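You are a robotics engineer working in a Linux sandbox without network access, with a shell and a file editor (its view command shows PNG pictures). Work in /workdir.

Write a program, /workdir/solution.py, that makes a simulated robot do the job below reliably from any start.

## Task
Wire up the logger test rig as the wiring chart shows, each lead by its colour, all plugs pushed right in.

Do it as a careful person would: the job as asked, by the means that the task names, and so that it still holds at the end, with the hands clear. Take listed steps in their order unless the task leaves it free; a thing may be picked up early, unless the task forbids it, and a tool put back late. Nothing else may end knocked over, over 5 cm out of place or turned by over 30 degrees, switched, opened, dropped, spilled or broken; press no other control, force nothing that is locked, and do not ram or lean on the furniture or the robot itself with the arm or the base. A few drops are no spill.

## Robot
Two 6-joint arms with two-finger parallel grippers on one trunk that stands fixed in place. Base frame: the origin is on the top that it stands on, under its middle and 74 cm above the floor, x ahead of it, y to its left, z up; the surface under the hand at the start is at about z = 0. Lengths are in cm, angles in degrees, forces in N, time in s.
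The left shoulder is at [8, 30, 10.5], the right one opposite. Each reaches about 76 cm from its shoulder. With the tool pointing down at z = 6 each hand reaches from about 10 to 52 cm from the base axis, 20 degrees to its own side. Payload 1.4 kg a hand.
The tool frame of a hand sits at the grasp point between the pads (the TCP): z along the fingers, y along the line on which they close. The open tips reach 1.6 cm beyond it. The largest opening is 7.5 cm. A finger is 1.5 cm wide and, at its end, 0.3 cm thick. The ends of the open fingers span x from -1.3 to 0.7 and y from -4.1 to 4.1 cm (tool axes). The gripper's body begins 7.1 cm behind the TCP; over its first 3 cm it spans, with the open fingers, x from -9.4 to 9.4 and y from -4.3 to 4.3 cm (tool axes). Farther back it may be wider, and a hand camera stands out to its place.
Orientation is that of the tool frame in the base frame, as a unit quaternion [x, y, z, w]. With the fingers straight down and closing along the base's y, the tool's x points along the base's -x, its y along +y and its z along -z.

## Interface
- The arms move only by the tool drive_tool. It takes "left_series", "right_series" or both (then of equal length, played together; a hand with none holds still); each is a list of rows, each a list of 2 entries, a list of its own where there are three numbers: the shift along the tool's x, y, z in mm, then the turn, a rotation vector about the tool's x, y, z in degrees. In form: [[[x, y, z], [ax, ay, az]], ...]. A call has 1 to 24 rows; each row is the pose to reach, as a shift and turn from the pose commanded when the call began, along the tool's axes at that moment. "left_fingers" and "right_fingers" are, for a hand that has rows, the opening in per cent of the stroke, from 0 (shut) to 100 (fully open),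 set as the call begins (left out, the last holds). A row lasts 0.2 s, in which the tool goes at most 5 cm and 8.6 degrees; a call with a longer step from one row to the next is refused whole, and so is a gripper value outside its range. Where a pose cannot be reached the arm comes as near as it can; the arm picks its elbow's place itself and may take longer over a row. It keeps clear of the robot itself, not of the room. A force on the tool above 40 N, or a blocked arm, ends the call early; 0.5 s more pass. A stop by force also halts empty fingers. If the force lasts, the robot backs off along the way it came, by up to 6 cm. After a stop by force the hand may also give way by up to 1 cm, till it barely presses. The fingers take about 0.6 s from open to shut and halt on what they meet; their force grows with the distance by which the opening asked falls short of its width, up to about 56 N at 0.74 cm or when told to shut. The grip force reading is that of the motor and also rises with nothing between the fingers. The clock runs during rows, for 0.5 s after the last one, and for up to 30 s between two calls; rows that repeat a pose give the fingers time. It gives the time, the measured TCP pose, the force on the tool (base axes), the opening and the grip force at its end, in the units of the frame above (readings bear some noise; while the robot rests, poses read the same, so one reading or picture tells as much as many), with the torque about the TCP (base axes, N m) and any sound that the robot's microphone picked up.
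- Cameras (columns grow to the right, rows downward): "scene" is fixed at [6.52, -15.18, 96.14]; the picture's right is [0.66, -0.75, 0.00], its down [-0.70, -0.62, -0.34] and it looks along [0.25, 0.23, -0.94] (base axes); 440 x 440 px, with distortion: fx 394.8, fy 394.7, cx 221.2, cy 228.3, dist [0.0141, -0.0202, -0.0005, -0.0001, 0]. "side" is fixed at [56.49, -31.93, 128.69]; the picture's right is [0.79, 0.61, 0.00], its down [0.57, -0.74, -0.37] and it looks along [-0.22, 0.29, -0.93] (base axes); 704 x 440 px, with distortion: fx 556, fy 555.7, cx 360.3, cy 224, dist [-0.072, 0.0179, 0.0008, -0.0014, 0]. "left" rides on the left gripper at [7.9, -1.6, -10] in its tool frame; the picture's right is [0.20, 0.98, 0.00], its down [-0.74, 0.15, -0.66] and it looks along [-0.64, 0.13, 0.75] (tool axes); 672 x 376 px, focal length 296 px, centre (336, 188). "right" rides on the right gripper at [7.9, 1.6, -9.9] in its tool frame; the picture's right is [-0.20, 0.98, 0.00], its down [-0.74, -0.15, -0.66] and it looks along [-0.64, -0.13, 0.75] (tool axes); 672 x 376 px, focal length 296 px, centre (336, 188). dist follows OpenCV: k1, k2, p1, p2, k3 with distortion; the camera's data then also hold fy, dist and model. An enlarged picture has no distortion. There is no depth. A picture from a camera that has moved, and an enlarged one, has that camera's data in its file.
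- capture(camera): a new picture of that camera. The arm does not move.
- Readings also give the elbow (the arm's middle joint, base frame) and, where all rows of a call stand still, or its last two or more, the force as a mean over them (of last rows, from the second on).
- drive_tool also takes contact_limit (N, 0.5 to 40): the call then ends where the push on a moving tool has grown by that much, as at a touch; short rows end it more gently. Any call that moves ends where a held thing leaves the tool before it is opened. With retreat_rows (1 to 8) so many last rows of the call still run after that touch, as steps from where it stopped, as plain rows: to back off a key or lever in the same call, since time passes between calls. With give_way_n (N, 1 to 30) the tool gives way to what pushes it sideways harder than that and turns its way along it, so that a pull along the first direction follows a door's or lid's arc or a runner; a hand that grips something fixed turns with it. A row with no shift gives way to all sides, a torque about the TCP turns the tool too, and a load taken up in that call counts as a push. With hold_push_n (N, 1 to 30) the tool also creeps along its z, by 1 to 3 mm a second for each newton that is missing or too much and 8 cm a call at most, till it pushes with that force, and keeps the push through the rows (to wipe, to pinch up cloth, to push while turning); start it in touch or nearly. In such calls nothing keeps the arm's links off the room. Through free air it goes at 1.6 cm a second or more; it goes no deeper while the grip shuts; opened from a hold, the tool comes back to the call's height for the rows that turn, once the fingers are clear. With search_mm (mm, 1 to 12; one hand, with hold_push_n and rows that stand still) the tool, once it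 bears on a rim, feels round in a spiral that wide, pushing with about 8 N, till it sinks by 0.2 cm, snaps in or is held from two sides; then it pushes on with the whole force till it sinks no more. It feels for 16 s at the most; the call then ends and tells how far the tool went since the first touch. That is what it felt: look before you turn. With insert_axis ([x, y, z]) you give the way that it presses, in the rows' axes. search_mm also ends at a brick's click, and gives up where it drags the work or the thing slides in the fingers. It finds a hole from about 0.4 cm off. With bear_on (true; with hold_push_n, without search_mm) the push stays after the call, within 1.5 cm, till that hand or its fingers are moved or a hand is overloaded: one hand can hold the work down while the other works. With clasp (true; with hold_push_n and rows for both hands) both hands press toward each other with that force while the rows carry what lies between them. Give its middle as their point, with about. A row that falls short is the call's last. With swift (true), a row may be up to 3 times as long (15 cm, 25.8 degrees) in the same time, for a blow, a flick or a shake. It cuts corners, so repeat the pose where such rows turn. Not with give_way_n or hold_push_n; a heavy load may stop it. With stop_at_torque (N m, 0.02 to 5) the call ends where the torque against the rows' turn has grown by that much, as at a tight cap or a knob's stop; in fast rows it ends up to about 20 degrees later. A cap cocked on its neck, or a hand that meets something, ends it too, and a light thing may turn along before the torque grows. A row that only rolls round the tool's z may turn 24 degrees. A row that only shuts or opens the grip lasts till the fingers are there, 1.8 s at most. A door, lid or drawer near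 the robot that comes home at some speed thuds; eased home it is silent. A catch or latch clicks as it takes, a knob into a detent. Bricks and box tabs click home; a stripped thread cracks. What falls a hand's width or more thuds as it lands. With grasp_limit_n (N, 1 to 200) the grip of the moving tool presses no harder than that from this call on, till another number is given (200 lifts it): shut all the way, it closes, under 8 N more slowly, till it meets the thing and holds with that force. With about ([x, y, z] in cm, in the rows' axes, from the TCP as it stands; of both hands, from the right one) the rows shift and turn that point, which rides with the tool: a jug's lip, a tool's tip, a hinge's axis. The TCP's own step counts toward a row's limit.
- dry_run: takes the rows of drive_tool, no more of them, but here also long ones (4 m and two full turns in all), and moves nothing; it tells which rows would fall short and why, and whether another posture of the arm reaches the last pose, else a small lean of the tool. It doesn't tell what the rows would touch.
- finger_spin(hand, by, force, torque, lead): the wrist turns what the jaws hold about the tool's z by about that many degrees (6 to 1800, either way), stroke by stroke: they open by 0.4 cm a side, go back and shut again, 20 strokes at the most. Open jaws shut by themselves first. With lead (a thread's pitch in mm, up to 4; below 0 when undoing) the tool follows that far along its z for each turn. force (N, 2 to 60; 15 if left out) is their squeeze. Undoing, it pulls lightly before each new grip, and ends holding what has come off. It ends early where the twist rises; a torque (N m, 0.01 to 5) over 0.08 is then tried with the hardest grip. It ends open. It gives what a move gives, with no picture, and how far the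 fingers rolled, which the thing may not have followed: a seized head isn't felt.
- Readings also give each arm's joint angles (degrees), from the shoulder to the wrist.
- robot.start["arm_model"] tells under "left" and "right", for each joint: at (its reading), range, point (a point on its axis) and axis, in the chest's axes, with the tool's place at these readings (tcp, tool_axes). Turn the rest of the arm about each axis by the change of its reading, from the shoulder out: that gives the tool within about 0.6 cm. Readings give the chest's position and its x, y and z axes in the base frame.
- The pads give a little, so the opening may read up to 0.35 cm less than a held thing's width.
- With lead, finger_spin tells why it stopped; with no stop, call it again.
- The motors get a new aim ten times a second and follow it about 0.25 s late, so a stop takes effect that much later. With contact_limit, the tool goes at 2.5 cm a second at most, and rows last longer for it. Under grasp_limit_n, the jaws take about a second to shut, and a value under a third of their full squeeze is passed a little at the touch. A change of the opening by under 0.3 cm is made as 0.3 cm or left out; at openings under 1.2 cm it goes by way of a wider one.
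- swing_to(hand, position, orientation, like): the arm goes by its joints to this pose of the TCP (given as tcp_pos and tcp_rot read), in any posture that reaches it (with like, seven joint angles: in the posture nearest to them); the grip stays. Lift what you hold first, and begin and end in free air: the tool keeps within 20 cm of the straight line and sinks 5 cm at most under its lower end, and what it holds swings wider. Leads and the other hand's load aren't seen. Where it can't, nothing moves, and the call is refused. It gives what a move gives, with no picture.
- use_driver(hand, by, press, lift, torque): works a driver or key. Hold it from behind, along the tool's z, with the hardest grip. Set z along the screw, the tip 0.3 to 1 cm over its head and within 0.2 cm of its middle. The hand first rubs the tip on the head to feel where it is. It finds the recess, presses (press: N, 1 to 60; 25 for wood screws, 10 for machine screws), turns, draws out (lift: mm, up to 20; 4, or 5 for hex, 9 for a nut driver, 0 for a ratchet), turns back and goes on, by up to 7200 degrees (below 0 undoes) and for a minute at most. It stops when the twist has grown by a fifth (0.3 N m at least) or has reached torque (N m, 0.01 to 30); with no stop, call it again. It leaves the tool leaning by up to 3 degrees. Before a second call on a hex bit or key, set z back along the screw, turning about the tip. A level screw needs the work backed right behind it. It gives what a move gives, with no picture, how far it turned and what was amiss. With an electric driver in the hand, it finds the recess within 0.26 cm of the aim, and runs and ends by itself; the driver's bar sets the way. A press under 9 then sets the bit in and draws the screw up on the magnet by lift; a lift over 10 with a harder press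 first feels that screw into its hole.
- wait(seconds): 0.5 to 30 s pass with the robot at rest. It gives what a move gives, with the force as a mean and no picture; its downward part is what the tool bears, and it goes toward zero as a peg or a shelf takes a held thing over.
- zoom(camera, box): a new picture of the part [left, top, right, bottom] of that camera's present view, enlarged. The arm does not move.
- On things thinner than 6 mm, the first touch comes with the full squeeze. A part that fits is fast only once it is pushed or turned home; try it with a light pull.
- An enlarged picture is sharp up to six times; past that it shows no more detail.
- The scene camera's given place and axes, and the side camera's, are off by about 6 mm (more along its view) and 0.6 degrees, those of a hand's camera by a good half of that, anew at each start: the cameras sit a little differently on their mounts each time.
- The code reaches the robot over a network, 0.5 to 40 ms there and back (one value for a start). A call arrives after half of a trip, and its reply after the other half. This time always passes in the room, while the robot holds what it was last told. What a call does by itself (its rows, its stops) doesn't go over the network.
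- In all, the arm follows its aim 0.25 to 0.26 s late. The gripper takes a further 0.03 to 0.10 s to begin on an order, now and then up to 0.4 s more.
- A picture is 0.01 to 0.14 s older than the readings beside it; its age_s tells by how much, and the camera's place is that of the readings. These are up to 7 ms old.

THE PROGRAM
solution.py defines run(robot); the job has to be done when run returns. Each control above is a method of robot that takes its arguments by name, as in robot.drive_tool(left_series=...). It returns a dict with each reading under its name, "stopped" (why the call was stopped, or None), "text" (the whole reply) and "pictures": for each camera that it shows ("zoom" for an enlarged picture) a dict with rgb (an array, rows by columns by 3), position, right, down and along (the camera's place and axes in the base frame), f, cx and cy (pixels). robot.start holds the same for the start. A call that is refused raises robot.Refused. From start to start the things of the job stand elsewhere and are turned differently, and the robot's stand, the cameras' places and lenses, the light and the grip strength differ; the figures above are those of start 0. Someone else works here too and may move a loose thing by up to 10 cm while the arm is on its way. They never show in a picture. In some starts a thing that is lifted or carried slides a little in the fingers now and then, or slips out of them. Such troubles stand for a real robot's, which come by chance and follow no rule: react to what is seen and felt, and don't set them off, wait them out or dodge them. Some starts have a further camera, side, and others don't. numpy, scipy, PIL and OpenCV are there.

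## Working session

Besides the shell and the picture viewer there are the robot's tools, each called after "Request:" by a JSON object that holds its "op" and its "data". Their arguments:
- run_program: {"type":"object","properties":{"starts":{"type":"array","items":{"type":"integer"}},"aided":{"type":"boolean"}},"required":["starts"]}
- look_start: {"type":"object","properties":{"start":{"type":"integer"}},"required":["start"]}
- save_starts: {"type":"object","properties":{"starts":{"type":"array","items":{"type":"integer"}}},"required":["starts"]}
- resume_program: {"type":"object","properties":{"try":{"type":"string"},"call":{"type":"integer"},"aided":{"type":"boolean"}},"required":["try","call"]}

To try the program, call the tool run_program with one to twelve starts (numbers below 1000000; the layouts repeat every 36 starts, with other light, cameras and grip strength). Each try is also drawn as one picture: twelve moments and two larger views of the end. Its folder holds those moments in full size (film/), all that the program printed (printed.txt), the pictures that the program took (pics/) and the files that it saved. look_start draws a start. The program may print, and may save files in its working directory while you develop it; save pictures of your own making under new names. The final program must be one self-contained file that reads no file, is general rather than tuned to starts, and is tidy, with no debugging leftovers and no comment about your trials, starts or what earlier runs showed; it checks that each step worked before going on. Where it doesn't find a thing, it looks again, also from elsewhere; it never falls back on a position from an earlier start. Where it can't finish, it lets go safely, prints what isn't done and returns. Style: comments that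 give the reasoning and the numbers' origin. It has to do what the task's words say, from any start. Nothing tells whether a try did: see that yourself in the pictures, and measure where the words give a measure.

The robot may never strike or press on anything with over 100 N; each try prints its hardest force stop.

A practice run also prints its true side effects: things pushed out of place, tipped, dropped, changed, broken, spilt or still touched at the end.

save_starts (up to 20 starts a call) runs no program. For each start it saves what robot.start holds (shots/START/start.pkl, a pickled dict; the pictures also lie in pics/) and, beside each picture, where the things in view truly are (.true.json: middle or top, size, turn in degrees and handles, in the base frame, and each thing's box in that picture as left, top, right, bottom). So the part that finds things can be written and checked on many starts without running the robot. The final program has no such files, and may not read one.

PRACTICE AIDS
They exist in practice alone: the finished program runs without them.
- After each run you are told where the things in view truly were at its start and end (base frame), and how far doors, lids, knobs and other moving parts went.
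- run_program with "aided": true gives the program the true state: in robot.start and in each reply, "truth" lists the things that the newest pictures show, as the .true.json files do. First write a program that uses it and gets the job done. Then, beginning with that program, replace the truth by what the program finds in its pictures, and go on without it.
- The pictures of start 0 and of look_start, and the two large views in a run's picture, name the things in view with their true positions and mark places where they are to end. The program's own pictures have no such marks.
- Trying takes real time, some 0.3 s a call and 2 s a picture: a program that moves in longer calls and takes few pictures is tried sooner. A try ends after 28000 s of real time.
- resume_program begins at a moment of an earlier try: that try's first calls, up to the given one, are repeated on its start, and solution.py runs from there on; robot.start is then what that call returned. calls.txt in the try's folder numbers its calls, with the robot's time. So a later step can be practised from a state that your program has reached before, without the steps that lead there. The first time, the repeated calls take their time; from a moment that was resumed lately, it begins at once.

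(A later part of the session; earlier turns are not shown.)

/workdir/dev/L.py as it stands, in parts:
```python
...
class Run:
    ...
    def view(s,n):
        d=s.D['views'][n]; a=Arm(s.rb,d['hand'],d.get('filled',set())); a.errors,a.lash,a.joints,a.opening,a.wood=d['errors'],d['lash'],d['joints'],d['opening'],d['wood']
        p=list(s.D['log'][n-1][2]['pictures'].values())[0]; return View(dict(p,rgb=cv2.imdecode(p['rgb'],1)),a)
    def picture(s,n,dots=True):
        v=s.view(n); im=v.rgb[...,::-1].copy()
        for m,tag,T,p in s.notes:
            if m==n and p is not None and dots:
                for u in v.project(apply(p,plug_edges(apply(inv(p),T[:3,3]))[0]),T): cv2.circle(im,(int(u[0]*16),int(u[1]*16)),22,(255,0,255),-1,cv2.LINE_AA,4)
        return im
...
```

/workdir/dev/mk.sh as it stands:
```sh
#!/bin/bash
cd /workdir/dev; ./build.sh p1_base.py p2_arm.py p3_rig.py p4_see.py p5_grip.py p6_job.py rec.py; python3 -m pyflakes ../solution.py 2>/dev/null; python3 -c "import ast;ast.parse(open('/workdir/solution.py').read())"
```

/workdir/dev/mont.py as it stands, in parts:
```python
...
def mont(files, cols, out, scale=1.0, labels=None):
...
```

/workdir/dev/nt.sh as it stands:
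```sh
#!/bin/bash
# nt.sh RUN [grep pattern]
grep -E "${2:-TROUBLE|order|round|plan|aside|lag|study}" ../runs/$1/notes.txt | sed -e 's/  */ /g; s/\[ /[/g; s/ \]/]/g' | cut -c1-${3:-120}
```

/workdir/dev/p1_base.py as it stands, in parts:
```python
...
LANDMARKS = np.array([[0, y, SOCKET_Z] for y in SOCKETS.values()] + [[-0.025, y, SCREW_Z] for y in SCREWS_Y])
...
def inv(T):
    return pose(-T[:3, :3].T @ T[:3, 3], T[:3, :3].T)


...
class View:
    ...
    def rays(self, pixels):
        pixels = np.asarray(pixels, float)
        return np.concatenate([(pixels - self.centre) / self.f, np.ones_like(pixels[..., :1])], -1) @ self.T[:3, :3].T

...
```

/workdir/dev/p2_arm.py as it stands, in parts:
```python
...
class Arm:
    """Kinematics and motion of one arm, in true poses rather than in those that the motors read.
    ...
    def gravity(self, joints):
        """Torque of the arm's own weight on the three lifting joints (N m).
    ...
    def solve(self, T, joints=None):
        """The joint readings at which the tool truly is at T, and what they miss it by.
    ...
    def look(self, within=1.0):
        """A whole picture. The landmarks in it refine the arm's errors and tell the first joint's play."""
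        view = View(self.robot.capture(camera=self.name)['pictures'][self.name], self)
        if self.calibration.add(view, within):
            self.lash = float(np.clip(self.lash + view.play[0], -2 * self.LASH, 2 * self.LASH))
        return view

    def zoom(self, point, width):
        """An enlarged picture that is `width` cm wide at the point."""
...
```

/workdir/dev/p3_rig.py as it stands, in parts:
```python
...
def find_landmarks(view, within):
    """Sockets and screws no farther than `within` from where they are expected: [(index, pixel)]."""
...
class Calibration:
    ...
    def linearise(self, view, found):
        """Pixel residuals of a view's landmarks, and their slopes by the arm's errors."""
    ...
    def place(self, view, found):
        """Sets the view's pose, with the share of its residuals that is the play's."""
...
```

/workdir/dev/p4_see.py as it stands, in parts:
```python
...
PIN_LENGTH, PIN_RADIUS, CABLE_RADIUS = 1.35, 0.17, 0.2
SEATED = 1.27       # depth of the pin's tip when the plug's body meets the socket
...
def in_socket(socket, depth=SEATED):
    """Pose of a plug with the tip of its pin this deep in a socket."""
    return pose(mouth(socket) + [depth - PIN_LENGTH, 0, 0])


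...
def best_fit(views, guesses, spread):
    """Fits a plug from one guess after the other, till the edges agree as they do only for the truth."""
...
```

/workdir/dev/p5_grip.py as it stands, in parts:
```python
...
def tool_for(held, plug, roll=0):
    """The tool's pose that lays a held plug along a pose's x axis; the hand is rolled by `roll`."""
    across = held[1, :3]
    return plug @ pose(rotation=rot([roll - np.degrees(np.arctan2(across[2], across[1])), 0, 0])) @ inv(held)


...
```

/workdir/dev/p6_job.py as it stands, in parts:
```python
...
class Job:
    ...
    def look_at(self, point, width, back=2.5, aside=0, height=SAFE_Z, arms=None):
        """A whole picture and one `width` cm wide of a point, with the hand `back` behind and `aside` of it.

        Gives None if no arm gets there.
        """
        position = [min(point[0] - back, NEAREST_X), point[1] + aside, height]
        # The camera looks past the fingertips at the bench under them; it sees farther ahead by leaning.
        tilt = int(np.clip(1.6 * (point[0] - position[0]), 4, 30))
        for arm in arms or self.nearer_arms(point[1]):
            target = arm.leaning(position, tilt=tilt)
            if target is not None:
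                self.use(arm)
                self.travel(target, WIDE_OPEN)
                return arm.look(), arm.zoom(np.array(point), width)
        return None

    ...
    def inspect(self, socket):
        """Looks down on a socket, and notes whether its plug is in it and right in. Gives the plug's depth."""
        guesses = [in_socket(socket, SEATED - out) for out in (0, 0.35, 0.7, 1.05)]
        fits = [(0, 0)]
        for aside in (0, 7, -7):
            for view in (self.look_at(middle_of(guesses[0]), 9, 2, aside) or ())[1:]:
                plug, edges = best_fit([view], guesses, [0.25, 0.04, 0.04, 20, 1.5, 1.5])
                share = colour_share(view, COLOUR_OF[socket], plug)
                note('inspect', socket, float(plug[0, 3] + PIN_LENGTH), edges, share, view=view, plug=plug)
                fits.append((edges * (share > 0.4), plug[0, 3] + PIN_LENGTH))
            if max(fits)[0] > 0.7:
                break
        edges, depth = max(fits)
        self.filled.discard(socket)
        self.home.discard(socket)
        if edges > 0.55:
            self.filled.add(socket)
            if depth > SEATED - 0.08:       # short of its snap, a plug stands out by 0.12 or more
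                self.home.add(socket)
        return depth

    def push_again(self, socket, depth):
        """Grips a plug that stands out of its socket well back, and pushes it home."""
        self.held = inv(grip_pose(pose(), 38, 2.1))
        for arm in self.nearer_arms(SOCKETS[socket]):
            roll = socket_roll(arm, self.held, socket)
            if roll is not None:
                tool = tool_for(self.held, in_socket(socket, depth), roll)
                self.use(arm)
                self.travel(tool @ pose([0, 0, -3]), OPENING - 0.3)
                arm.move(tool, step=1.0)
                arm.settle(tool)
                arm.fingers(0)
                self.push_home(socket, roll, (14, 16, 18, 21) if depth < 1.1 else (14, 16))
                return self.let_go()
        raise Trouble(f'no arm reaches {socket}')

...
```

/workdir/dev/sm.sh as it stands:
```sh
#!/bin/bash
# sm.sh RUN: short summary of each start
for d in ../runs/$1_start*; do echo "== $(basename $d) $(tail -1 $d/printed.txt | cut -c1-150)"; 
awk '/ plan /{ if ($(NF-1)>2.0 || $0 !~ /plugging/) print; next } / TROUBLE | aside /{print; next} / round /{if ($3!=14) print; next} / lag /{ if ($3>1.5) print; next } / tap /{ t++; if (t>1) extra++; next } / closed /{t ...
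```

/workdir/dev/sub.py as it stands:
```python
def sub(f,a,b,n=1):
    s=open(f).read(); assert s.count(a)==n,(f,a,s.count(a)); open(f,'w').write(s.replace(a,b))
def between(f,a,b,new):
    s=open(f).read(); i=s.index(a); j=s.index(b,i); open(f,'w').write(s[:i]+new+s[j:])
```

```bash
cd /workdir/dev && cat > t_res.py <<'E'
import re,sys
exec(open('L.py').read().split("if __name__")[0])
R=Run(sys.argv[1]); lo,hi=int(sys.argv[2]),int(sys.argv[3])
for n in R.calls:
    if lo<=n<=hi and R.D['log'][n-1][0]=='capture':
        v=R.view(n); f=find_landmarks(v,1.0)
        if not f: print(n,v.arm.name,'none',v.T[:3,3]); continue
        d=[]
        for i,p in f:
            r=v.rays(p); q=v.T[:3,3]+r*(0-v.T[0,3])/r[0]; d.append((q-LANDMARKS[i])[1:])
        d=np.array(d); print(n,v.arm.name,len(f),'mean',d.mean(0),'max %.2f'%np.abs(d).max(),'cam',np.round(v.T[:3,3]),'base',v.arm.errors[:3])
E
python3 t_res.py 025_start9 205 365 | sed -e 's/  */ /g; s/\[ /[/g; s/ \]/]/g'; ./nt.sh 025_start9 "^(2[4-9]|30)[0-9] (push|tap|in|insp)" 90
```

```text
205 left 8 mean [-0.12 -0.07] max 0.17 cam [-19. 20. 24.] base [-47.22 6. -0.35]
208 left 15 mean [0.21 0.11] max 0.44 cam [-21. 2. 21.] base [-47.21 6. -0.35]
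211 left 13 mean [-0.05 -0.03] max 0.10 cam [-23. 4. 22.] base [-47.23 6.01 -0.37]
214 left 14 mean [0.03 0.01] max 0.08 cam [-26. 0. 22.] base [-47.22 6. -0.39]
217 left 11 mean [-0.09 -0.08] max 0.19 cam [-25. 10. 23.] base [-47.22 6.01 -0.38]
220 left 13 mean [0.14 0.06] max 0.26 cam [-36. 1. 21.] base [-47.22 6. -0.41]
223 left 15 mean [0.17 0.05] max 0.35 cam [-28. -9. 18.] base [-47.22 6. -0.41]
248 left 6 mean [0.01 -0.04] max 0.06 cam [-17. 5. 9.] base [-47.24 6.01 -0.37]
261 left 9 mean [0.13 -0.65] max 0.74 cam [-14. 5. 19.] base [-47.24 6. -0.38]
275 left 9 mean [0.07 -0.48] max 0.55 cam [-14. 5. 19.] base [-47.2 6.01 -0.38]
290 left 9 mean [0.12 -0.52] max 0.60 cam [-14. 5. 19.] base [-47.17 6.02 -0.39]
307 left 9 mean [0.07 -0.35] max 0.40 cam [-14. 5. 19.] base [-47.15 6.02 -0.38]
310 left 5 mean [-0.08 -0.04] max 0.13 cam [-21. 18. 23.] base [-47.14 6.03 -0.39]
313 left 7 mean [-0.05 -0.01] max 0.07 cam [-21. 16. 23.] base [-47.14 6.03 -0.4]
316 left 5 mean [-0.1 0.02] max 0.12 cam [-21. 25. 23.] base [-47.14 6.03 -0.4]
319 left 12 mean [0.09 -0.05] max 0.14 cam [-32. 16. 21.] base [-47.14 6.04 -0.4]
322 left 12 mean [-0.1 0.] max 0.17 cam [-22. 7. 22.] base [-47.14 6.02 -0.41]
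345 left 6 mean [0.06 0.05] max 0.08 cam [-17. 9. 9.] base [-47.14 6.03 -0.43]
358 left 8 mean [-0.08 0.01] max 0.11 cam [-13. 9. 20.] base [-47.13 6.02 -0.45]
361 left 7 mean [-0.06 -0.02] max 0.12 cam [-20. 14. 23.] base [-47.13 6.02 -0.45]
364 left 3 mean [-0.2 -0.15] max 0.31 cam [-19. 29. 23.] base [-47.13 6.02 -0.46]
253 tap LOGGER GND [0.29 -0.02 0.05] 0
254 in 0.87 [-0.06 0.09]
255 push (9, 11, 14, 14, 10, 8) [1.08 -0.04 0.12] 
256 push (9, 13, 16, 16, 12, 8) [1.47 -0.05 0.1] snap 
257 push (6, 3, 1, 0) [1.29 0.05 0.04] 
262 inspect LOGGER GND 1.03 0.72 0.95
267 push (9, 11, 14, 14, 10, 8) [1.2 -0.08 0.01] 
268 push (9, 13, 16, 16, 12, 8) [1.22 -0.07 0.03] 
269 push (9, 15, 18, 18, 14, 8) [1.22 -0.1 0.02] 
270 push (9, 18, 21, 21, 17, 8) [1.21 -0.09 0.02] 
271 push (6, 3, 1, 0) [1.07 -0.05 -0.07] 
276 inspect LOGGER GND 1.03 0.73 0.96
282 push (9, 11, 14, 14, 10, 8) [1.19 -0.06 0.11] 
283 push (9, 13, 16, 16, 12, 8) [1.19 -0.08 0.11] 
284 push (9, 15, 18, 18, 14, 8) [1.2 -0.09 0.11] 
285 push (9, 18, 21, 21, 17, 8) [1.2 -0.09 0.1] 
286 push (6, 3, 1, 0) [1.06 -0.01 0.03] 
291 inspect LOGGER GND 1.10 0.74 0.96
299 push (9, 11, 14, 14, 10, 8) [1.25 -0.08 0.06] 
300 push (9, 13, 16, 16, 12, 8) [1.24 -0.08 0.06] 
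301 push (9, 15, 18, 18, 14, 8) [1.26 -0.08 0.1] 
302 push (9, 18, 21, 21, 17, 8) [1.26 -0.1 0.1] 
303 push (6, 3, 1, 0) [1.11 0.02 -0.02] 
308 inspect LOGGER GND 1.22 0.81 0.96
```

```bash
cd /workdir/dev && cat > t_res2.py <<'E'
import re,sys
exec(open('L.py').read().split("if __name__")[0])
from multiprocessing import Pool
def work(d):
  R=Run(d.split('/')[-1]); out=[]
  for n in R.calls:
    if n>40 and R.D['log'][n-1][0]=='capture':
        v=R.view(n); f=find_landmarks(v,1.0)
        if len(f)<3: continue
        a=v.arm; r,s=a.calibration.linearise(v,f)
        J=s[:,Arm.OFFSETS]; P=np.array([.15,.5,.5,.5,.5,.5])
        play=-np.linalg.solve(J.T@J/.15**2+np.diag(P**-2.),J.T@r/.15**2)
        out.append((d[-11:],n,a.name,len(f),v.joints,a.limits,a.gravity(v.joints),play,np.sqrt(np.mean(r**2)),a.errors))
  return out
O=sum(Pool(2).map(work,sorted(glob.glob('../runs/02[56]_*'))),[])
pickle.dump(O,open('res.pkl','wb'))
E
time OMP_NUM_THREADS=1 python3 t_res2.py; python3 -c "
import pickle,numpy as np
np.set_printoptions(precision=1,suppress=True,linewidth=200)
O=pickle.load(open('res.pkl','rb')); print(len(O),O[0][5].T); print(np.percentile([o[8] for o in O],[50,90,99]))
for o in sorted(O,key=lambda o:-o[8])[:25]: print(o[0],o[1],o[2][0],o[3],o[4],o[6],o[7],'%.1f'%o[8])" | sed -e 's/  */ /g; s/\[ /[/g; s/ \]/]/g'
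```

```text
1711 [[-146.8 -86.8 3.2 -86.8 3.2 -116.8]
 [171.8 116.8 173.8 86.8 176.8 116.8]]
[0.6 1. 2.]
/025_start9 261 l 9 [38.6 45.3 39.2 83. 101.7 36.1] [9.6 4.5 0.5] [-0. -0.3 -0.2 -0.2 0.1 0.] 5.0
/025_start9 290 l 9 [38.6 44.8 39.8 82.4 101.5 35.8] [9.6 4.5 0.5] [0. -0.2 -0.1 -0.2 0.2 0.1] 4.0
/025_start9 275 l 9 [38.7 45. 39.6 82.7 101.7 36.1] [9.6 4.5 0.5] [-0. -0.2 -0.1 -0.1 0.1 0.1] 3.7
026_start24 349 r 5 [39.5 3.6 119.3 26.6 110.6 35.6] [5.3 4.9 0.9] [0.2 0.1 -0.2 0.2 -0.3 0.1] 3.2
/025_start9 307 l 9 [38.6 45.3 39.1 83. 101.6 35.9] [9.6 4.5 0.5] [0. -0.2 0.1 -0.2 0.1 0.1] 2.7
025_start14 724 r 4 [20.5 -45. 124.2 81.6 95.8 22.6] [-0.6 4.5 0.7] [0. -0.3 -0.3 0.1 -0.2 -0.] 2.6
025_start15 230 r 8 [30.8 39.3 49.2 83.7 91.5 31.6] [9. 4.4 0.4] [0.3 -1.3 2.8 -2.1 0.6 0.4] 2.5
/025_start7 816 l 4 [29.9 27.6 63.6 81. 96. 33.8] [7.9 4.5 0.4] [-0. -0. 0.1 -0.1 0.2 0.3] 2.5
025_start10 879 l 3 [17.9 26.9 70. 77.5 91.3 19.3] [7.8 4.5 0.3] [0. 0. 0.1 0.1 -0.3 0.1] 2.4
026_start20 245 l 10 [38.4 43.2 44.5 80.2 104.3 32.1] [9.5 4.5 0.5] [-0. -0.3 0.2 -0.2 0.2 0.2] 2.3
025_start11 568 l 4 [38.3 44.8 40.5 82.3 94.8 33.] [9.6 4.5 0.5] [-0.1 -0.1 0.4 -0.1 -0.1 -0.1] 2.2
025_start14 93 l 10 [34.7 44.1 41.6 83.7 92.3 32.3] [9.5 4.5 0.5] [-0.1 -0.3 0.7 -0.2 0. -0.] 2.1
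/025_start7 585 r 8 [57.1 44. 36.8 77.9 114.4 48.4] [9.6 4.6 0.7] [-0.2 0.1 -0.1 -0. 0.2 0.] 2.1
026_start24 340 r 6 [40.4 2.7 119.4 27. 109.5 36.] [5.3 4.9 0.9] [0.1 0.1 -0.2 0.3 -0.2 0.2] 2.1
/025_start9 846 l 3 [22.9 37.5 53.6 85.8 92.3 21.] [8.8 4.4 0.3] [0. -0. 0.1 0.2 -0. 0.2] 2.1
026_start24 354 r 4 [38.5 4.7 117.1 29.3 108.7 34.5] [5.5 4.9 0.9] [0.1 0.1 -0.1 0.1 -0.1 0.1] 2.1
/025_start9 208 l 15 [48.4 33.4 54. 80.9 105.2 44.8] [8.5 4.5 0.5] [0.1 -0.1 0.1 -0. -0.2 -0.3] 2.1
/025_start9 424 l 5 [9.3 -20.3 115.2 69.2 92.5 7.5] [2.2 4.7 0.6] [0. 0. -0.2 -0. -0.2 -0.] 2.0
/025_start7 903 l 4 [30.4 27.5 63.3 81.2 95.8 33.5] [7.8 4.5 0.4] [-0.2 0.3 -0.4 0.3 -0.5 -0.5] 2.0
025_start14 780 r 3 [-11.2 -44. 124.4 79.3 85.9 -7.4] [-0.5 4.5 0.7] [-0. -0.2 -0.2 0. -0.1 -0.] 1.9
026_start18 833 r 3 [47. 10.7 109.8 33.2 113.2 41.3] [6.2 4.9 0.8] [0.1 0.1 -0.1 0.1 -0.1 -0.] 1.9
/025_start7 795 l 3 [26.1 27.2 63.4 84.4 93.8 30.3] [7.7 4.4 0.3] [-0. -0. 0.1 -0.1 0.2 0.2] 1.9
026_start20 820 l 3 [38.6 43.8 42.9 80.8 104. 32.4] [9.5 4.5 0.5] [-0. 0. 0.1 0.1 -0.1 0.1] 1.9
026_start18 802 r 3 [-2.5 -46.7 126. 81.1 88.2 -2.8] [-0.8 4.5 0.6] [-0. -0.4 -0.2 0.2 -0.2 0.1] 1.9
025_start10 801 l 4 [17.3 26.9 69.7 77.9 91.3 19.2] [7.8 4.5 0.3] [-0.1 -0.1 0.4 0.1 -0.3 0.1] 1.8
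real	0m17.858s
user	0m28.819s
sys	0m3.548s
```

```bash
cd /workdir/dev && cat > t_ins2.py <<'E'
import re,sys
exec(open('L.py').read().split("if __name__")[0])
from multiprocessing import Pool
def work(d):
    R=Run(d.split('/')[-1]); out=[]
    for l in open(d+'/notes.txt'):
        w=l.split()
        if len(w)>6 and w[1]=='inspect' and float(w[5])>0.5:
            socket=w[2]+' '+w[3]; res=[]; n=int(w[0])
            v=R.view(n); u=R.view(n-1); f=find_landmarks(u,1.0); u.arm.errors=v.arm.errors
            if f: u.arm.calibration.place(u,f); v.T=u.T@inv(u.read)@v.read
            for sp in([.25,.04,.04,20,1.5,1.5],[.25,.04,.04,20,.1,1.5],[.25,.04,.005,20,.1,1.5],[.25,.04,.01,20,.3,1.5]):
                g=[in_socket(socket,SEATED-o) for o in(0,.35,.7,1.05)]
                p,e=best_fit([v],g,sp); res+=[p[0,3]+PIN_LENGTH,e]
            out.append((d[-11:],n,socket,res,len(f)))
    return out
O=sum(Pool(2).map(work,sorted(glob.glob('../runs/02[56]_*'))),[])
pickle.dump(O,open('ins.pkl','wb'))
for name,f in(('GND',lambda s:'GND' in s),('rest',lambda s:'GND' not in s)):
    A=np.array([o[3] for o in O if f(o[2]) and not(o[0].endswith('24') and o[2]=='LOGGER RX')])
    print(name,len(A)); print(np.percentile(A,[0,5,25,50,75,95,100],axis=0))
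print(np.bincount([o[4] for o in O]))
for o in O:
    if (o[3][6]<1.22 or o[3][6]>1.42) and not(o[0].endswith('24') and o[2]=='LOGGER RX'): print(*o[:3],np.array(o[3]),o[4])
E
time OMP_NUM_THREADS=1 python3 t_ins2.py | head -45
```

```text
GND 88
[[1.16 0.66 1.14 0.67 1.18 0.66 1.18 0.67]
 [1.27 0.69 1.22 0.75 1.27 0.74 1.28 0.75]
 [1.3  0.74 1.27 0.78 1.3  0.77 1.31 0.78]
 [1.33 0.81 1.28 0.8  1.32 0.78 1.32 0.8 ]
 [1.4  0.84 1.29 0.83 1.33 0.81 1.33 0.82]
 [1.43 0.87 1.32 0.85 1.35 0.83 1.36 0.85]
 [1.48 0.89 1.44 0.87 1.48 0.84 1.48 0.86]]
rest 432
[[0.71 0.76 0.65 0.74 0.7  0.65 0.71 0.69]
 [1.24 0.85 1.2  0.8  1.27 0.75 1.27 0.78]
 [1.27 0.88 1.23 0.84 1.3  0.78 1.31 0.82]
 [1.29 0.89 1.25 0.86 1.32 0.8  1.32 0.84]
 [1.3  0.91 1.27 0.88 1.33 0.83 1.33 0.86]
 [1.32 0.92 1.29 0.9  1.35 0.85 1.36 0.89]
 [1.43 0.95 1.37 0.92 1.51 0.9  1.53 0.91]]
[ 21 128 164  49  33  34  34  29  29  15  11   3   0   1   1]
025_start10 621 LOGGER SCL [0.74 0.93 0.67 0.81 0.74 0.81 0.76 0.85] 5
025_start10 785 SENSOR SDA [1.18 0.87 1.15 0.86 1.22 0.8  1.22 0.82] 3
025_start10 802 SENSOR SDA [1.39 0.88 1.37 0.87 1.43 0.84 1.43 0.85] 4
025_start10 877 SUPPLY GND [1.48 0.83 1.44 0.82 1.48 0.79 1.48 0.82] 2
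/025_start9 308 LOGGER GND [1.41 0.8  1.39 0.76 1.43 0.76 1.44 0.75] 9
026_start16 817 LOGGER TX [1.18 0.87 1.15 0.86 1.22 0.8  1.22 0.82] 1
026_start20 246 LOGGER RX [1.43 0.89 1.37 0.87 1.51 0.73 1.53 0.75] 10
026_start22 815 SUPPLY GND [1.16 0.89 1.14 0.87 1.18 0.83 1.18 0.85] 1
026_start24 87 LOGGER TX [0.71 0.92 0.65 0.8  0.7  0.77 0.71 0.85] 9
026_start25 840 RECEIVER TX [1.17 0.76 1.12 0.75 1.19 0.66 1.2  0.69] 2
real	0m56.376s
user	1m35.816s
sys	0m1.733s
```

```bash
cd /workdir/dev && cat > e3.py <<'E'
from sub import *
sub('p6_job.py','''                return arm.look(), arm.zoom(np.array(point), width)
''','''                whole, enlarged = arm.look(), arm.zoom(np.array(point), width)
                enlarged.T = whole.T @ inv(whole.read) @ enlarged.read      # as the landmarks tell it
                return whole, enlarged
''')
sub('p6_job.py','best_fit([view], guesses, [0.25, 0.04, 0.04, 20, 1.5, 1.5])','best_fit([view], guesses, [0.25, 0.04, 0.005, 20, 0.1, 1.5])')
sub('p6_job.py','''            if depth > SEATED - 0.08:       # short of its snap, a plug stands out by 0.12 or more
''','''            if depth > 1.235:       # plugs that are home read 1.32, those that have only just snapped 1.2
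''')
sub('p6_job.py','if depth < 1.1 else','if depth < 1.15 else')
sub('p6_job.py','tool = tool_for(self.held, in_socket(socket, depth), roll)','tool = tool_for(self.held, in_socket(socket, min(depth, SEATED)), roll)')
E
python3 e3.py && ./mk.sh
```

```text
(no output)
```

Request:
{"op": "run_program", "data": {"starts": [19,24,27,28,29,30,31], "aided": true}}

```text
start 19: the program ran to its end; ended at 866 s after 854 calls; force stops 0; side effects: none; picture: runs/027_start19/film.png
truly, at the start (base frame, cm): red patch lead middle [19.8, 30.5, 0.3]; red patch plug middle [30.2, 29.3, 0.6], turned -108.0 degrees; red patch plug middle [29.0, 25.5, 0.6], turned -108.0 degrees; black patch lead middle [19.6, 12.6, 0.3]; black patch plug middle [30.1, 12.3, 0.6], turned -103.0 degrees; black patch plug middle [29.3, 8.4, 0.6], turned -103.0 degrees; blue patch lead middle [24.6, 43.2, 0.3]; blue patch plug middle [35.0, 41.6, 0.6], turned -110.0 degrees; blue patch plug middle [33.6, 37.9, 0.6], turned -110.0 degrees; yellow patch lead middle [21.5, 20.2, 0.3]; yellow patch plug middle [32.0, 20.9, 0.6], turned -97.0 degrees; yellow patch plug middle [31.5, 17.0, 0.6], turned -97.0 degrees; green patch lead middle [22.6, -14.2, 0.3]; green patch plug middle [33.0, -12.3, 0.6], turned -91.0 degrees; green patch plug middle [32.9, -16.3, 0.6], turned -91.0 degrees; orange patch lead middle [20.3, 0.5, 0.3]
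truly, at the end (base frame, cm): red patch lead middle [29.2, 24.8, 2.5]; red patch plug middle [38.2, 33.6, 4.6], turned -90.0 degrees; red patch plug middle [38.0, 15.2, 4.6], turned -91.0 degrees; black patch lead middle [31.2, 21.0, 3.1]; black patch plug middle [38.0, 11.8, 4.6], turned -91.0 degrees; black patch plug middle [38.2, 30.2, 4.6], turned -90.0 degrees; blue patch lead middle [29.9, 16.6, 3.2]; blue patch plug middle [37.9, 8.4, 4.6], turned -91.0 degrees; blue patch plug middle [38.1, 24.4, 4.6], turned -91.0 degrees; yellow patch lead middle [29.1, 14.4, 2.8]; yellow patch plug middle [38.1, 21.0, 4.6], turned -91.0 degrees; yellow patch plug middle [37.9, 5.0, 4.6], turned -91.0 degrees; green patch lead middle [28.5, -7.4, 2.8]; green patch plug middle [37.9, 1.6, 4.6], turned -90.0 degrees; green patch plug middle [37.7, -14.4, 4.6], turned -90.0 degrees; orange patch lead middle [28.7, -6.4, 2.6]
All 14 plugs are right in.

start 24: the program ran to its end; ended at 993 s after 960 calls; force stops 0; side effects: none; picture: runs/027_start24/film.png
truly, at the start (base frame, cm): red patch lead middle [18.8, 15.2, 0.3]; red patch plug middle [28.7, 18.6, 0.6], turned -82.0 degrees; red patch plug middle [29.2, 14.6, 0.6], turned -82.0 degrees; black patch lead middle [25.3, -2.8, 0.3]; black patch plug middle [35.1, 0.8, 0.6], turned -81.0 degrees; black patch plug middle [35.8, -3.1, 0.6], turned -81.0 degrees; blue patch lead middle [20.2, 31.4, 0.3]; blue patch plug middle [30.7, 30.7, 0.6], turned -105.0 degrees; blue patch plug middle [29.7, 26.8, 0.6], turned -105.0 degrees; yellow patch lead middle [25.0, 7.4, 0.3]; yellow patch plug middle [35.3, 9.2, 0.6], turned -91.0 degrees; yellow patch plug middle [35.2, 5.2, 0.6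], turned -91.0 degrees; green patch lead middle [24.5, -27.0, 0.3]; green patch plug middle [34.0, -22.5, 0.6], turned -76.0 degrees; green patch plug middle [35.0, -26.4, 0.6], turned -76.0 degrees; orange patch lead middle [23.8, -9.1, 0.3]
truly, at the end (base frame, cm): red patch lead middle [30.8, 16.2, 2.4]; red patch plug middle [39.6, 25.5, 4.6], turned -89.0 degrees; red patch plug middle [39.7, 7.1, 4.6], turned -90.0 degrees; black patch lead middle [30.7, 13.2, 2.7]; black patch plug middle [39.6, 22.1, 4.6], turned -89.0 degrees; black patch plug middle [39.7, 3.7, 4.6], turned -90.0 degrees; blue patch lead middle [31.6, 8.3, 3.2]; blue patch plug middle [39.7, 0.3, 4.6], turned -90.0 degrees; blue patch plug middle [39.6, 16.3, 4.6], turned -89.0 degrees; yellow patch lead middle [30.5, 4.8, 2.3]; yellow patch plug middle [39.7, 12.9, 4.6], turned -90.0 degrees; yellow patch plug middle [39.7, -3.1, 4.6], turned -90.0 degrees; green patch lead middle [30.5, -15.1, 2.9]; green patch plug middle [39.8, -6.5, 4.6], turned -89.0 degrees; green patch plug middle [39.8, -22.5, 4.6], turned -90.0 degrees; orange patch lead middle [29.9, -14.6, 2.5]
All 14 plugs are right in.

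start 27: the program ran to its end; ended at 928 s after 910 calls; force stops 0; side effects: none; picture: runs/027_start27/film.png
truly, at the start (base frame, cm): red patch lead middle [20.6, 18.7, 0.3]; red patch plug middle [31.1, 19.8, 0.6], turned -95.0 degrees; red patch plug middle [30.7, 15.8, 0.6], turned -95.0 degrees; black patch lead middle [23.0, 3.1, 0.3]; black patch plug middle [33.5, 2.5, 0.6], turned -104.0 degrees; black patch plug middle [32.6, -1.4, 0.6], turned -104.0 degrees; blue patch lead middle [22.3, 30.0, 0.3]; blue patch plug middle [32.7, 31.2, 0.6], turned -95.0 degrees; blue patch plug middle [32.4, 27.2, 0.6], turned -95.0 degrees; yellow patch lead middle [22.6, 9.5, 0.3]; yellow patch plug middle [32.8, 11.7, 0.6], turned -89.0 degrees; yellow patch plug middle [32.9, 7.7, 0.6], turned -89.0 degrees; green patch lead middle [21.0, -29.2, 0.3]; green patch plug middle [30.2, -24.1, 0.6], turned -72.0 degrees; green patch plug middle [31.4, -28.0, 0.6], turned -72.0 degrees; orange patch lead middle [22.1, -4.1, 0.3]
truly, at the end (base frame, cm): red patch lead middle [28.9, 13.5, 2.6]; red patch plug middle [37.6, 22.4, 4.6], turned -89.0 degrees; red patch plug middle [38.0, 4.0, 4.6], turned -89.0 degrees; black patch lead middle [30.5, 9.5, 3.0]; black patch plug middle [38.0, 0.6, 4.6], turned -89.0 degrees; black patch plug middle [37.7, 19.0, 4.6], turned -88.0 degrees; blue patch lead middle [29.7, 5.2, 3.4]; blue patch plug middle [38.1, -2.8, 4.6], turned -89.0 degrees; blue patch plug middle [37.8, 13.2, 4.6], turned -89.0 degrees; yellow patch lead middle [28.8, 2.7, 2.7]; yellow patch plug middle [37.8, 9.8, 4.6], turned -89.0 degrees; yellow patch plug middle [38.1, -6.2, 4.6], turned -89.0 degrees; green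 patch lead middle [29.4, -19.1, 2.7]; green patch plug middle [38.2, -9.6, 4.6], turned -89.0 degrees; green patch plug middle [38.5, -25.6, 4.6], turned -89.0 degrees; orange patch lead middle [29.7, -18.2, 2.8]
All 14 plugs are right in.

start 28: the program ran to its end; ended at 854 s after 838 calls; force stops 0; side effects: none; picture: runs/027_start28/film.png
truly, at the start (base frame, cm): red patch lead middle [22.5, 14.7, 0.3]; red patch plug middle [32.6, 17.7, 0.6], turned -85.0 degrees; red patch plug middle [32.9, 13.7, 0.6], turned -85.0 degrees; black patch lead middle [19.2, -1.4, 0.3]; black patch plug middle [29.0, 2.2, 0.6], turned -81.0 degrees; black patch plug middle [29.7, -1.7, 0.6], turned -81.0 degrees; blue patch lead middle [18.5, 29.1, 0.3]; blue patch plug middle [29.0, 27.6, 0.6], turned -110.0 degrees; blue patch plug middle [27.6, 23.8, 0.6], turned -110.0 degrees; yellow patch lead middle [23.9, 8.4, 0.3]; yellow patch plug middle [34.1, 10.4, 0.6], turned -90.0 degrees; yellow patch plug middle [34.1, 6.4, 0.6], turned -90.0 degrees; green patch lead middle [23.1, -28.9, 0.3]; green patch plug middle [33.1, -25.5, 0.6], turned -82.0 degrees; green patch plug middle [33.6, -29.5, 0.6], turned -82.0 degrees; orange patch lead middle [22.1, -7.4, 0.3]
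truly, at the end (base frame, cm): red patch lead middle [29.8, 16.8, 2.4]; red patch plug middle [38.7, 26.5, 4.6], turned -91.0 degrees; red patch plug middle [38.3, 8.1, 4.6], turned -91.0 degrees; black patch lead middle [29.5, 14.8, 2.5]; black patch plug middle [38.6, 23.1, 4.6], turned -91.0 degrees; black patch plug middle [38.3, 4.7, 4.6], turned -91.0 degrees; blue patch lead middle [30.3, 9.4, 3.3]; blue patch plug middle [38.2, 1.3, 4.6], turned -91.0 degrees; blue patch plug middle [38.5, 17.3, 4.6], turned -91.0 degrees; yellow patch lead middle [29.1, 5.7, 2.3]; yellow patch plug middle [38.4, 13.9, 4.6], turned -91.0 degrees; yellow patch plug middle [38.1, -2.1, 4.6], turned -91.0 degrees; green patch lead middle [29.0, -13.6, 3.0]; green patch plug middle [37.7, -21.5, 4.6], turned -92.0 degrees; green patch plug middle [38.1, -5.5, 4.6], turned -90.0 degrees; orange patch lead middle [28.0, -12.3, 2.9]
All 14 plugs are right in.

start 29: the program ran to its end; ended at 912 s after 894 calls; force stops 0; side effects: none; picture: runs/027_start29/film.png
truly, at the start (base frame, cm): red patch lead middle [29.5, 16.5, 0.3]; red patch plug middle [39.9, 18.1, 0.6], turned -93.0 degrees; red patch plug middle [39.7, 14.1, 0.6], turned -93.0 degrees; black patch lead middle [28.6, 0.9, 0.3]; black patch plug middle [39.1, 1.0, 0.6], turned -101.0 degrees; black patch plug middle [38.4, -2.9, 0.6], turned -101.0 degrees; blue patch lead middle [31.7, 36.0, 0.3]; blue patch plug middle [41.8, 33.0, 0.6], turned -118.0 degrees; blue patch plug middle [39.9, 29.4, 0.6], turned -118.0 degrees; yellow patch lead middle [29.3, 10.6, 0.3]; yellow patch plug middle [39.8, 10.1, 0.6], turned -104.0 degrees; yellow patch plug middle [38.8, 6.2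, 0.6], turned -104.0 degrees; green patch lead middle [27.0, -24.0, 0.4]; green patch plug middle [37.6, -24.9, 0.6], turned -105.0 degrees; green patch plug middle [36.4, -28.6, 0.6], turned -102.0 degrees; orange patch lead middle [27.3, -10.4, 0.3]
truly, at the end (base frame, cm): red patch lead middle [36.0, 13.3, 2.6]; red patch plug middle [44.8, 23.2, 4.6], turned -91.0 degrees; red patch plug middle [44.3, 4.8, 4.6], turned -92.0 degrees; black patch lead middle [35.4, 10.2, 2.8]; black patch plug middle [44.7, 19.8, 4.6], turned -91.0 degrees; black patch plug middle [44.2, 1.4, 4.6], turned -91.0 degrees; blue patch lead middle [36.1, 6.3, 3.6]; blue patch plug middle [44.1, -2.0, 4.6], turned -92.0 degrees; blue patch plug middle [44.5, 14.0, 4.6], turned -91.0 degrees; yellow patch lead middle [35.9, 4.3, 2.7]; yellow patch plug middle [44.4, 10.6, 4.6], turned -92.0 degrees; yellow patch plug middle [44.0, -5.4, 4.6], turned -92.0 degrees; green patch lead middle [36.8, -16.3, 4.2]; green patch plug middle [43.5, -24.8, 4.6], turned 88.0 degrees; green patch plug middle [43.9, -8.9, 4.6], turned 90.0 degrees; orange patch lead middle [34.9, -16.4, 2.2]
All 14 plugs are right in.

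start 30: the program ran to its end; ended at 888 s after 900 calls; force stops 0; side effects: none; picture: runs/027_start30/film.png
truly, at the start (base frame, cm): red patch lead middle [25.1, 25.9, 0.3]; red patch plug middle [35.2, 28.9, 0.6], turned -84.0 degrees; red patch plug middle [35.5, 24.9, 0.6], turned -84.0 degrees; black patch lead middle [26.5, 7.6, 0.3]; black patch plug middle [36.4, 11.4, 0.6], turned -78.0 degrees; black patch plug middle [37.0, 7.4, 0.6], turned -84.0 degrees; blue patch lead middle [23.8, 36.1, 0.3]; blue patch plug middle [33.7, 39.9, 0.6], turned -80.0 degrees; blue patch plug middle [34.3, 36.0, 0.6], turned -80.0 degrees; yellow patch lead middle [25.8, 16.4, 0.3]; yellow patch plug middle [35.3, 20.8, 0.6], turned -76.0 degrees; yellow patch plug middle [36.3, 16.9, 0.6], turned -76.0 degrees; green patch lead middle [20.7, -14.4, 0.3]; green patch plug middle [31.2, -13.7, 0.6], turned -97.0 degrees; green patch plug middle [30.7, -17.7, 0.6], turned -97.0 degrees; orange patch lead middle [26.2, 0.8, 0.3]
truly, at the end (base frame, cm): red patch lead middle [35.3, 26.8, 3.1]; red patch plug middle [42.7, 38.8, 4.6], turned -86.0 degrees; red patch plug middle [43.8, 20.5, 4.6], turned -86.0 degrees; black patch lead middle [35.9, 25.5, 3.2]; black patch plug middle [44.0, 17.1, 4.6], turned -87.0 degrees; black patch plug middle [42.9, 35.4, 4.6], turned -86.0 degrees; blue patch lead middle [36.5, 21.5, 2.9]; blue patch plug middle [44.2, 13.7, 4.6], turned -87.0 degrees; blue patch plug middle [43.2, 29.6, 4.6], turned -86.0 degrees; yellow patch lead middle [35.5, 20.3, 2.5]; yellow patch plug middle [43.4, 26.3, 4.6], turned -87.0 degrees; yellow patch plug middle [44.4, 10.3, 4.6], turned -88.0 degrees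; green patch lead middle [37.1, -1.5, 3.3]; green patch plug middle [45.5, -9.1, 4.6], turned -87.0 degrees; green patch plug middle [44.6, 6.9, 4.6], turned -86.0 degrees; orange patch lead middle [35.2, -1.4, 2.5]
All 14 plugs are right in.

start 31: the program ran to its end; ended at 1004 s after 966 calls; force stops 0; side effects: none; picture: runs/027_start31/film.png
truly, at the start (base frame, cm): red patch lead middle [25.9, 32.2, 0.3]; red patch plug middle [36.3, 34.0, 0.6], turned -91.0 degrees; red patch plug middle [36.2, 30.0, 0.6], turned -91.0 degrees; black patch lead middle [23.2, 13.7, 0.3]; black patch plug middle [33.7, 15.9, 0.6], turned -83.0 degrees; black patch plug middle [33.4, 12.5, 0.6], turned -90.0 degrees; blue patch lead middle [23.3, 40.1, 0.3]; blue patch plug middle [33.3, 43.5, 0.6], turned -83.0 degrees; blue patch plug middle [33.8, 39.5, 0.6], turned -83.0 degrees; yellow patch lead middle [25.5, 22.3, 0.3]; yellow patch plug middle [35.3, 26.1, 0.6], turned -80.0 degrees; yellow patch plug middle [36.0, 22.2, 0.6], turned -80.0 degrees; green patch lead middle [26.2, -13.6, 0.3]; green patch plug middle [35.1, -8.1, 0.6], turned -69.0 degrees; green patch plug middle [36.6, -11.8, 0.6], turned -69.0 degrees; orange patch lead middle [20.3, 7.6, 0.3]
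truly, at the end (base frame, cm): red patch lead middle [31.4, 34.1, 2.7]; red patch plug middle [40.2, 42.6, 4.6], turned -90.0 degrees; red patch plug middle [40.0, 24.2, 4.6], turned -91.0 degrees; black patch lead middle [32.7, 30.1, 2.8]; black patch plug middle [40.0, 20.8, 4.6], turned -91.0 degrees; black patch plug middle [40.2, 39.2, 4.6], turned -90.0 degrees; blue patch lead middle [30.7, 25.4, 2.5]; blue patch plug middle [40.1, 33.4, 4.6], turned -90.0 degrees; blue patch plug middle [39.9, 17.4, 4.6], turned -91.0 degrees; yellow patch lead middle [30.8, 22.1, 2.4]; yellow patch plug middle [40.1, 30.0, 4.6], turned -90.0 degrees; yellow patch plug middle [39.9, 14.0, 4.6], turned -91.0 degrees; green patch lead middle [31.7, 2.3, 2.9]; green patch plug middle [39.7, -5.4, 4.6], turned -91.0 degrees; green patch plug middle [39.9, 10.6, 4.6], turned -91.0 degrees; orange patch lead middle [30.0, 3.6, 2.4]
All 14 plugs are right in.
```

```bash
cd /workdir/dev; sed -i 's/\$5<1.22/$5<1.25/' sm.sh; ./sm.sh 027 14
```

```text
== 027_start19 All 14 plugs are right in.
extra taps 2 snaps 14
== 027_start24 All 14 plugs are right in.
58 TROUBLE green stopped in row 3 (right hand): the held thing left the tool; the commanded pose is now the me
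343 plan LOGGER RX right plugging [35. 1.8 0. 0. 2.6] 2 cost 2.90 2.90
453 plan SUPPLY GND left body [20. 1.2 0. 0. 2.6] 0 cost 1.50 1.63
462 aside [-14.86 3.89 0.6] 8.61 2.64
718 plan LOGGER GND left body [20. 1.2 0. 14. 2.6] 0 cost 1.62 3.10
726 aside [-17.17 6.02 0.6] 0.00 0.25
extra taps 1 snaps 14
== 027_start27 All 14 plugs are right in.
260 plan LOGGER PPS right cable [20. 4. -45. 24. 2.81] 0 cost 3.26 5.60
272 TROUBLE white the fingers did not close on the plug alone
289 plan LOGGER PPS right cable [35. 6.2 0. 24. 1.4] 0 cost 4.41 6.54
298 aside [-4.01 -13.31 0.6] 0.00 0.87
extra taps 3 snaps 14
== 027_start28 All 14 plugs are right in.
97 plan RECEIVER PPS right plugging [35. 1.8 0. -16. 2.05] 0 cost 2.39 2.57
extra taps 0 snaps 14
== 027_start29 All 14 plugs are right in.
550 plan LOGGER TX right body [0. 1.2 0. 14. 2.6] 2 cost 1.70 3.53
558 aside [-4.31 -27.47 0.6] 0.00 0.72
extra taps 0 snaps 14
== 027_start30 All 14 plugs are right in.
338 TROUBLE yellow stopped in row 3 (left hand): the held thing left the tool; the commanded pose is now the m
extra taps 2 snaps 14
== 027_start31 All 14 plugs are right in.
115 TROUBLE white the plug is not seen clearly in the fingers
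133 plan RECEIVER PPS left body [20. 1.2 0. -28. 2.05] 0 cost 2.32 3.15
141 aside [-8.94 -22.08 0.6] 0.00 1.29
771 plan SENSOR SCL left cable [35. 4. 0. 12. 2.05] 0 cost 2.22 2.97
779 aside [-4.61 14.56 0.6] 0.00 1.77
850 plan SUPPLY GND left cable [35. 5. 0. 0. 2.05] 0 cost 1.70 5.38
859 aside [-8.77 -3.67 0.6] -11.16 1.01
extra taps 0 snaps 14
```

View /workdir/runs/027_start29/film.png

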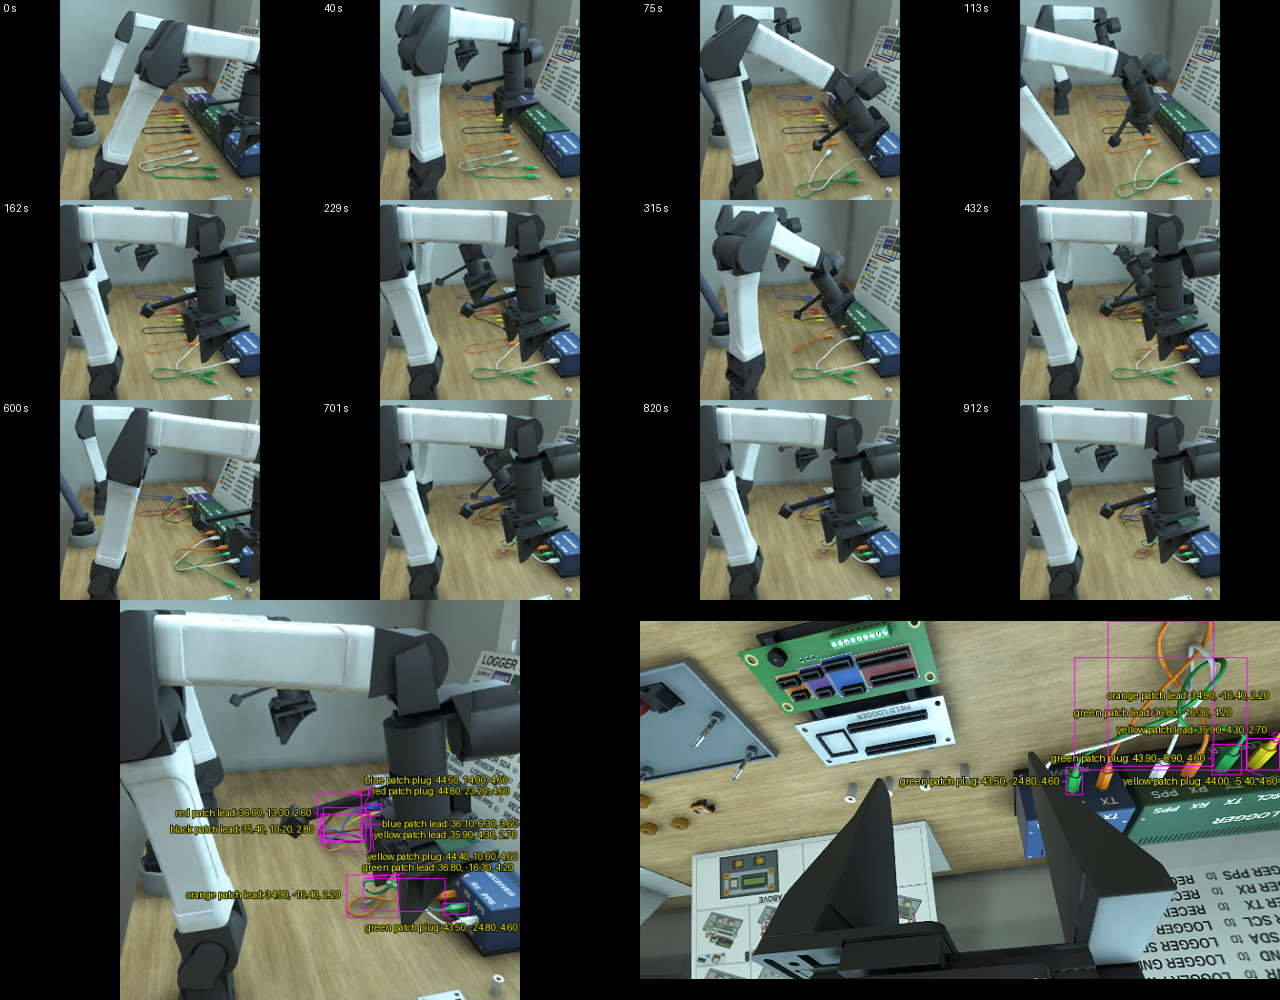

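```bash
cd /workdir/dev && f(){ awk -v a=$2 -v b=$3 '$1>=a && $1<=b' ../runs/$1/notes.txt | sed -e 's/  */ /g; s/\[ /[/g; s/ \]/]/g' | cut -c1-170; echo; }; f 027_start24 44 90; f 027_start30 322 365; f 027_start31 98 133; cat > t_ins.py <<'E'
import re,sys
exec(open('L.py').read().split("if __name__")[0])
ims=[];lab=[]
for name,ns in [a.split(':') for a in sys.argv[1:]]:
    R=Run(name)
    for n in ns.split(','):
        n=min(R.calls,key=lambda c:abs(c-int(n))); ims.append(R.picture(n)); lab.append(name[-2:]+':%d'%n)
mont(ims,3,'v/a.png',0.8,lab)
E
python3 t_ins.py 027_start24:43,50,64 027_start30:322,330,344 027_start31:104,113,124
```

```text
46 study green [-7.07 -19.45 0.57] 14.13 0.02 0.94 1.00
46 way 0.00 [0. 0. 0.] [-0.58 -0.15 1.]
46 plan LOGGER TX right plugging [35. 1.8 0. 8. 2.6] 0 cost 0.10 0.29
50 perch 0.97 1.00 [-0.04 -0.03 0. -0.21 0.35 -0.]
53 closed 1.20 [0.01 -0.08 -0.05] 0
53 way 0.00 [0. 0. 0.] [-0.58 -0.15 1.]
58 TROUBLE green stopped in row 3 (right hand): the held thing left the tool; the commanded pose is now the measured one
63 find green [(1.56, [-4.9, -23.0])]
66 find green [(1.56, [-4.9, -23.0]), (1.48, [-10.8, -13.2])]
78 study green [-11.66 -14.13 0.63] 49.36 -0.01 0.90 1.00
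78 way 0.07 [0. 0. 0.] [-0.26 -0.54 1.]
78 plan LOGGER TX right plugging [35. 1.8 15. -8. 2.57] -2 cost 1.56 1.92
82 perch 0.92 1.00 [0.06 -0.12 -0.03 -0.87 -0.06 -0.82]
85 closed 1.06 [0.09 0.04 -0.07] 0
85 way 1.02 [0. 0. 0.] [-0.87 -0.79 1.]

328 study yellow [-9. 7.06 0.58] 10.66 0.02 0.90 1.00
328 way 0.05 [0. 0. 0.] [-0.96 -0.63 1.]
328 plan LOGGER SCL left plugging [35. 1.8 0. 16. 2.05] 0 cost 1.13 1.82
332 perch 0.95 1.00 [-0.03 -0.01 0.01 0.1 0.33 -0.04]
336 closed 1.07 [0.05 -0.04 0.19] 0
336 way 0.02 [0. 0. 0.] [-0.48 -0.53 1.]
338 TROUBLE yellow stopped in row 3 (left hand): the held thing left the tool; the commanded pose is now the measured one
343 find yellow [(1.51, [-8.2, 5.5]), (1.42, [-8.5, 11.2]), (1.06, [-13.6, 10.6])]
355 study yellow [-9.74 11. 0.57] 10.83 0.02 0.87 0.98
355 way 0.00 [0. 0. 0.] [-0.57 -0.11 1.]
355 plan SENSOR SCL left plugging [35. 1.8 0. -16. 2.05] 0 cost 0.63 1.33
359 perch 0.80 0.75 [-0.03 0.01 -0.05 -0.57 0.6 -0.15]
362 closed 1.07 [0.07 0.03 -0.09] 0
362 way 0.00 [0. 0. 0.] [-0.57 -0.11 1.]

100 study white [-8.99 -17.82 0.6] -6.55 0.02 0.80 1.00
100 way 0.26 [0. 0. 0.] [0.05 0.43 1.]
100 plan RECEIVER PPS right plugging [35. 1.8 0. -16. 2.05] 0 cost 1.58 2.49
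104 perch 0.99 0.91 [-0.05 0.05 0.09 -0.07 0.61 0.14]
109 closed 1.07 [0. -0.1 -0.09] [-0.16 -0.01 0.41 -0.12 0.02 -0.11]
109 way 0.04 [0. 0. 0.] [-0.52 0.5 1.]
115 grip 0.55 [0.7 -0.32 -0.14 9.8 11. -1.25]
115 TROUBLE white the plug is not seen clearly in the fingers
121 find white [(1.5, [-7.3, -14.0]), (1.45, [-7.7, -17.8]), (1.1, [-1.5, -48.4]), (0.98, [-1.5, -42.9])]
133 study white [-8.94 -17.58 0.61] -7.83 0.02 0.84 1.00
133 way 0.02 [0. 0. 0.] [-0.47 0.47 1.]
133 plan RECEIVER PPS left body [20. 1.2 0. -28. 2.05] 0 cost 2.32 3.15
```

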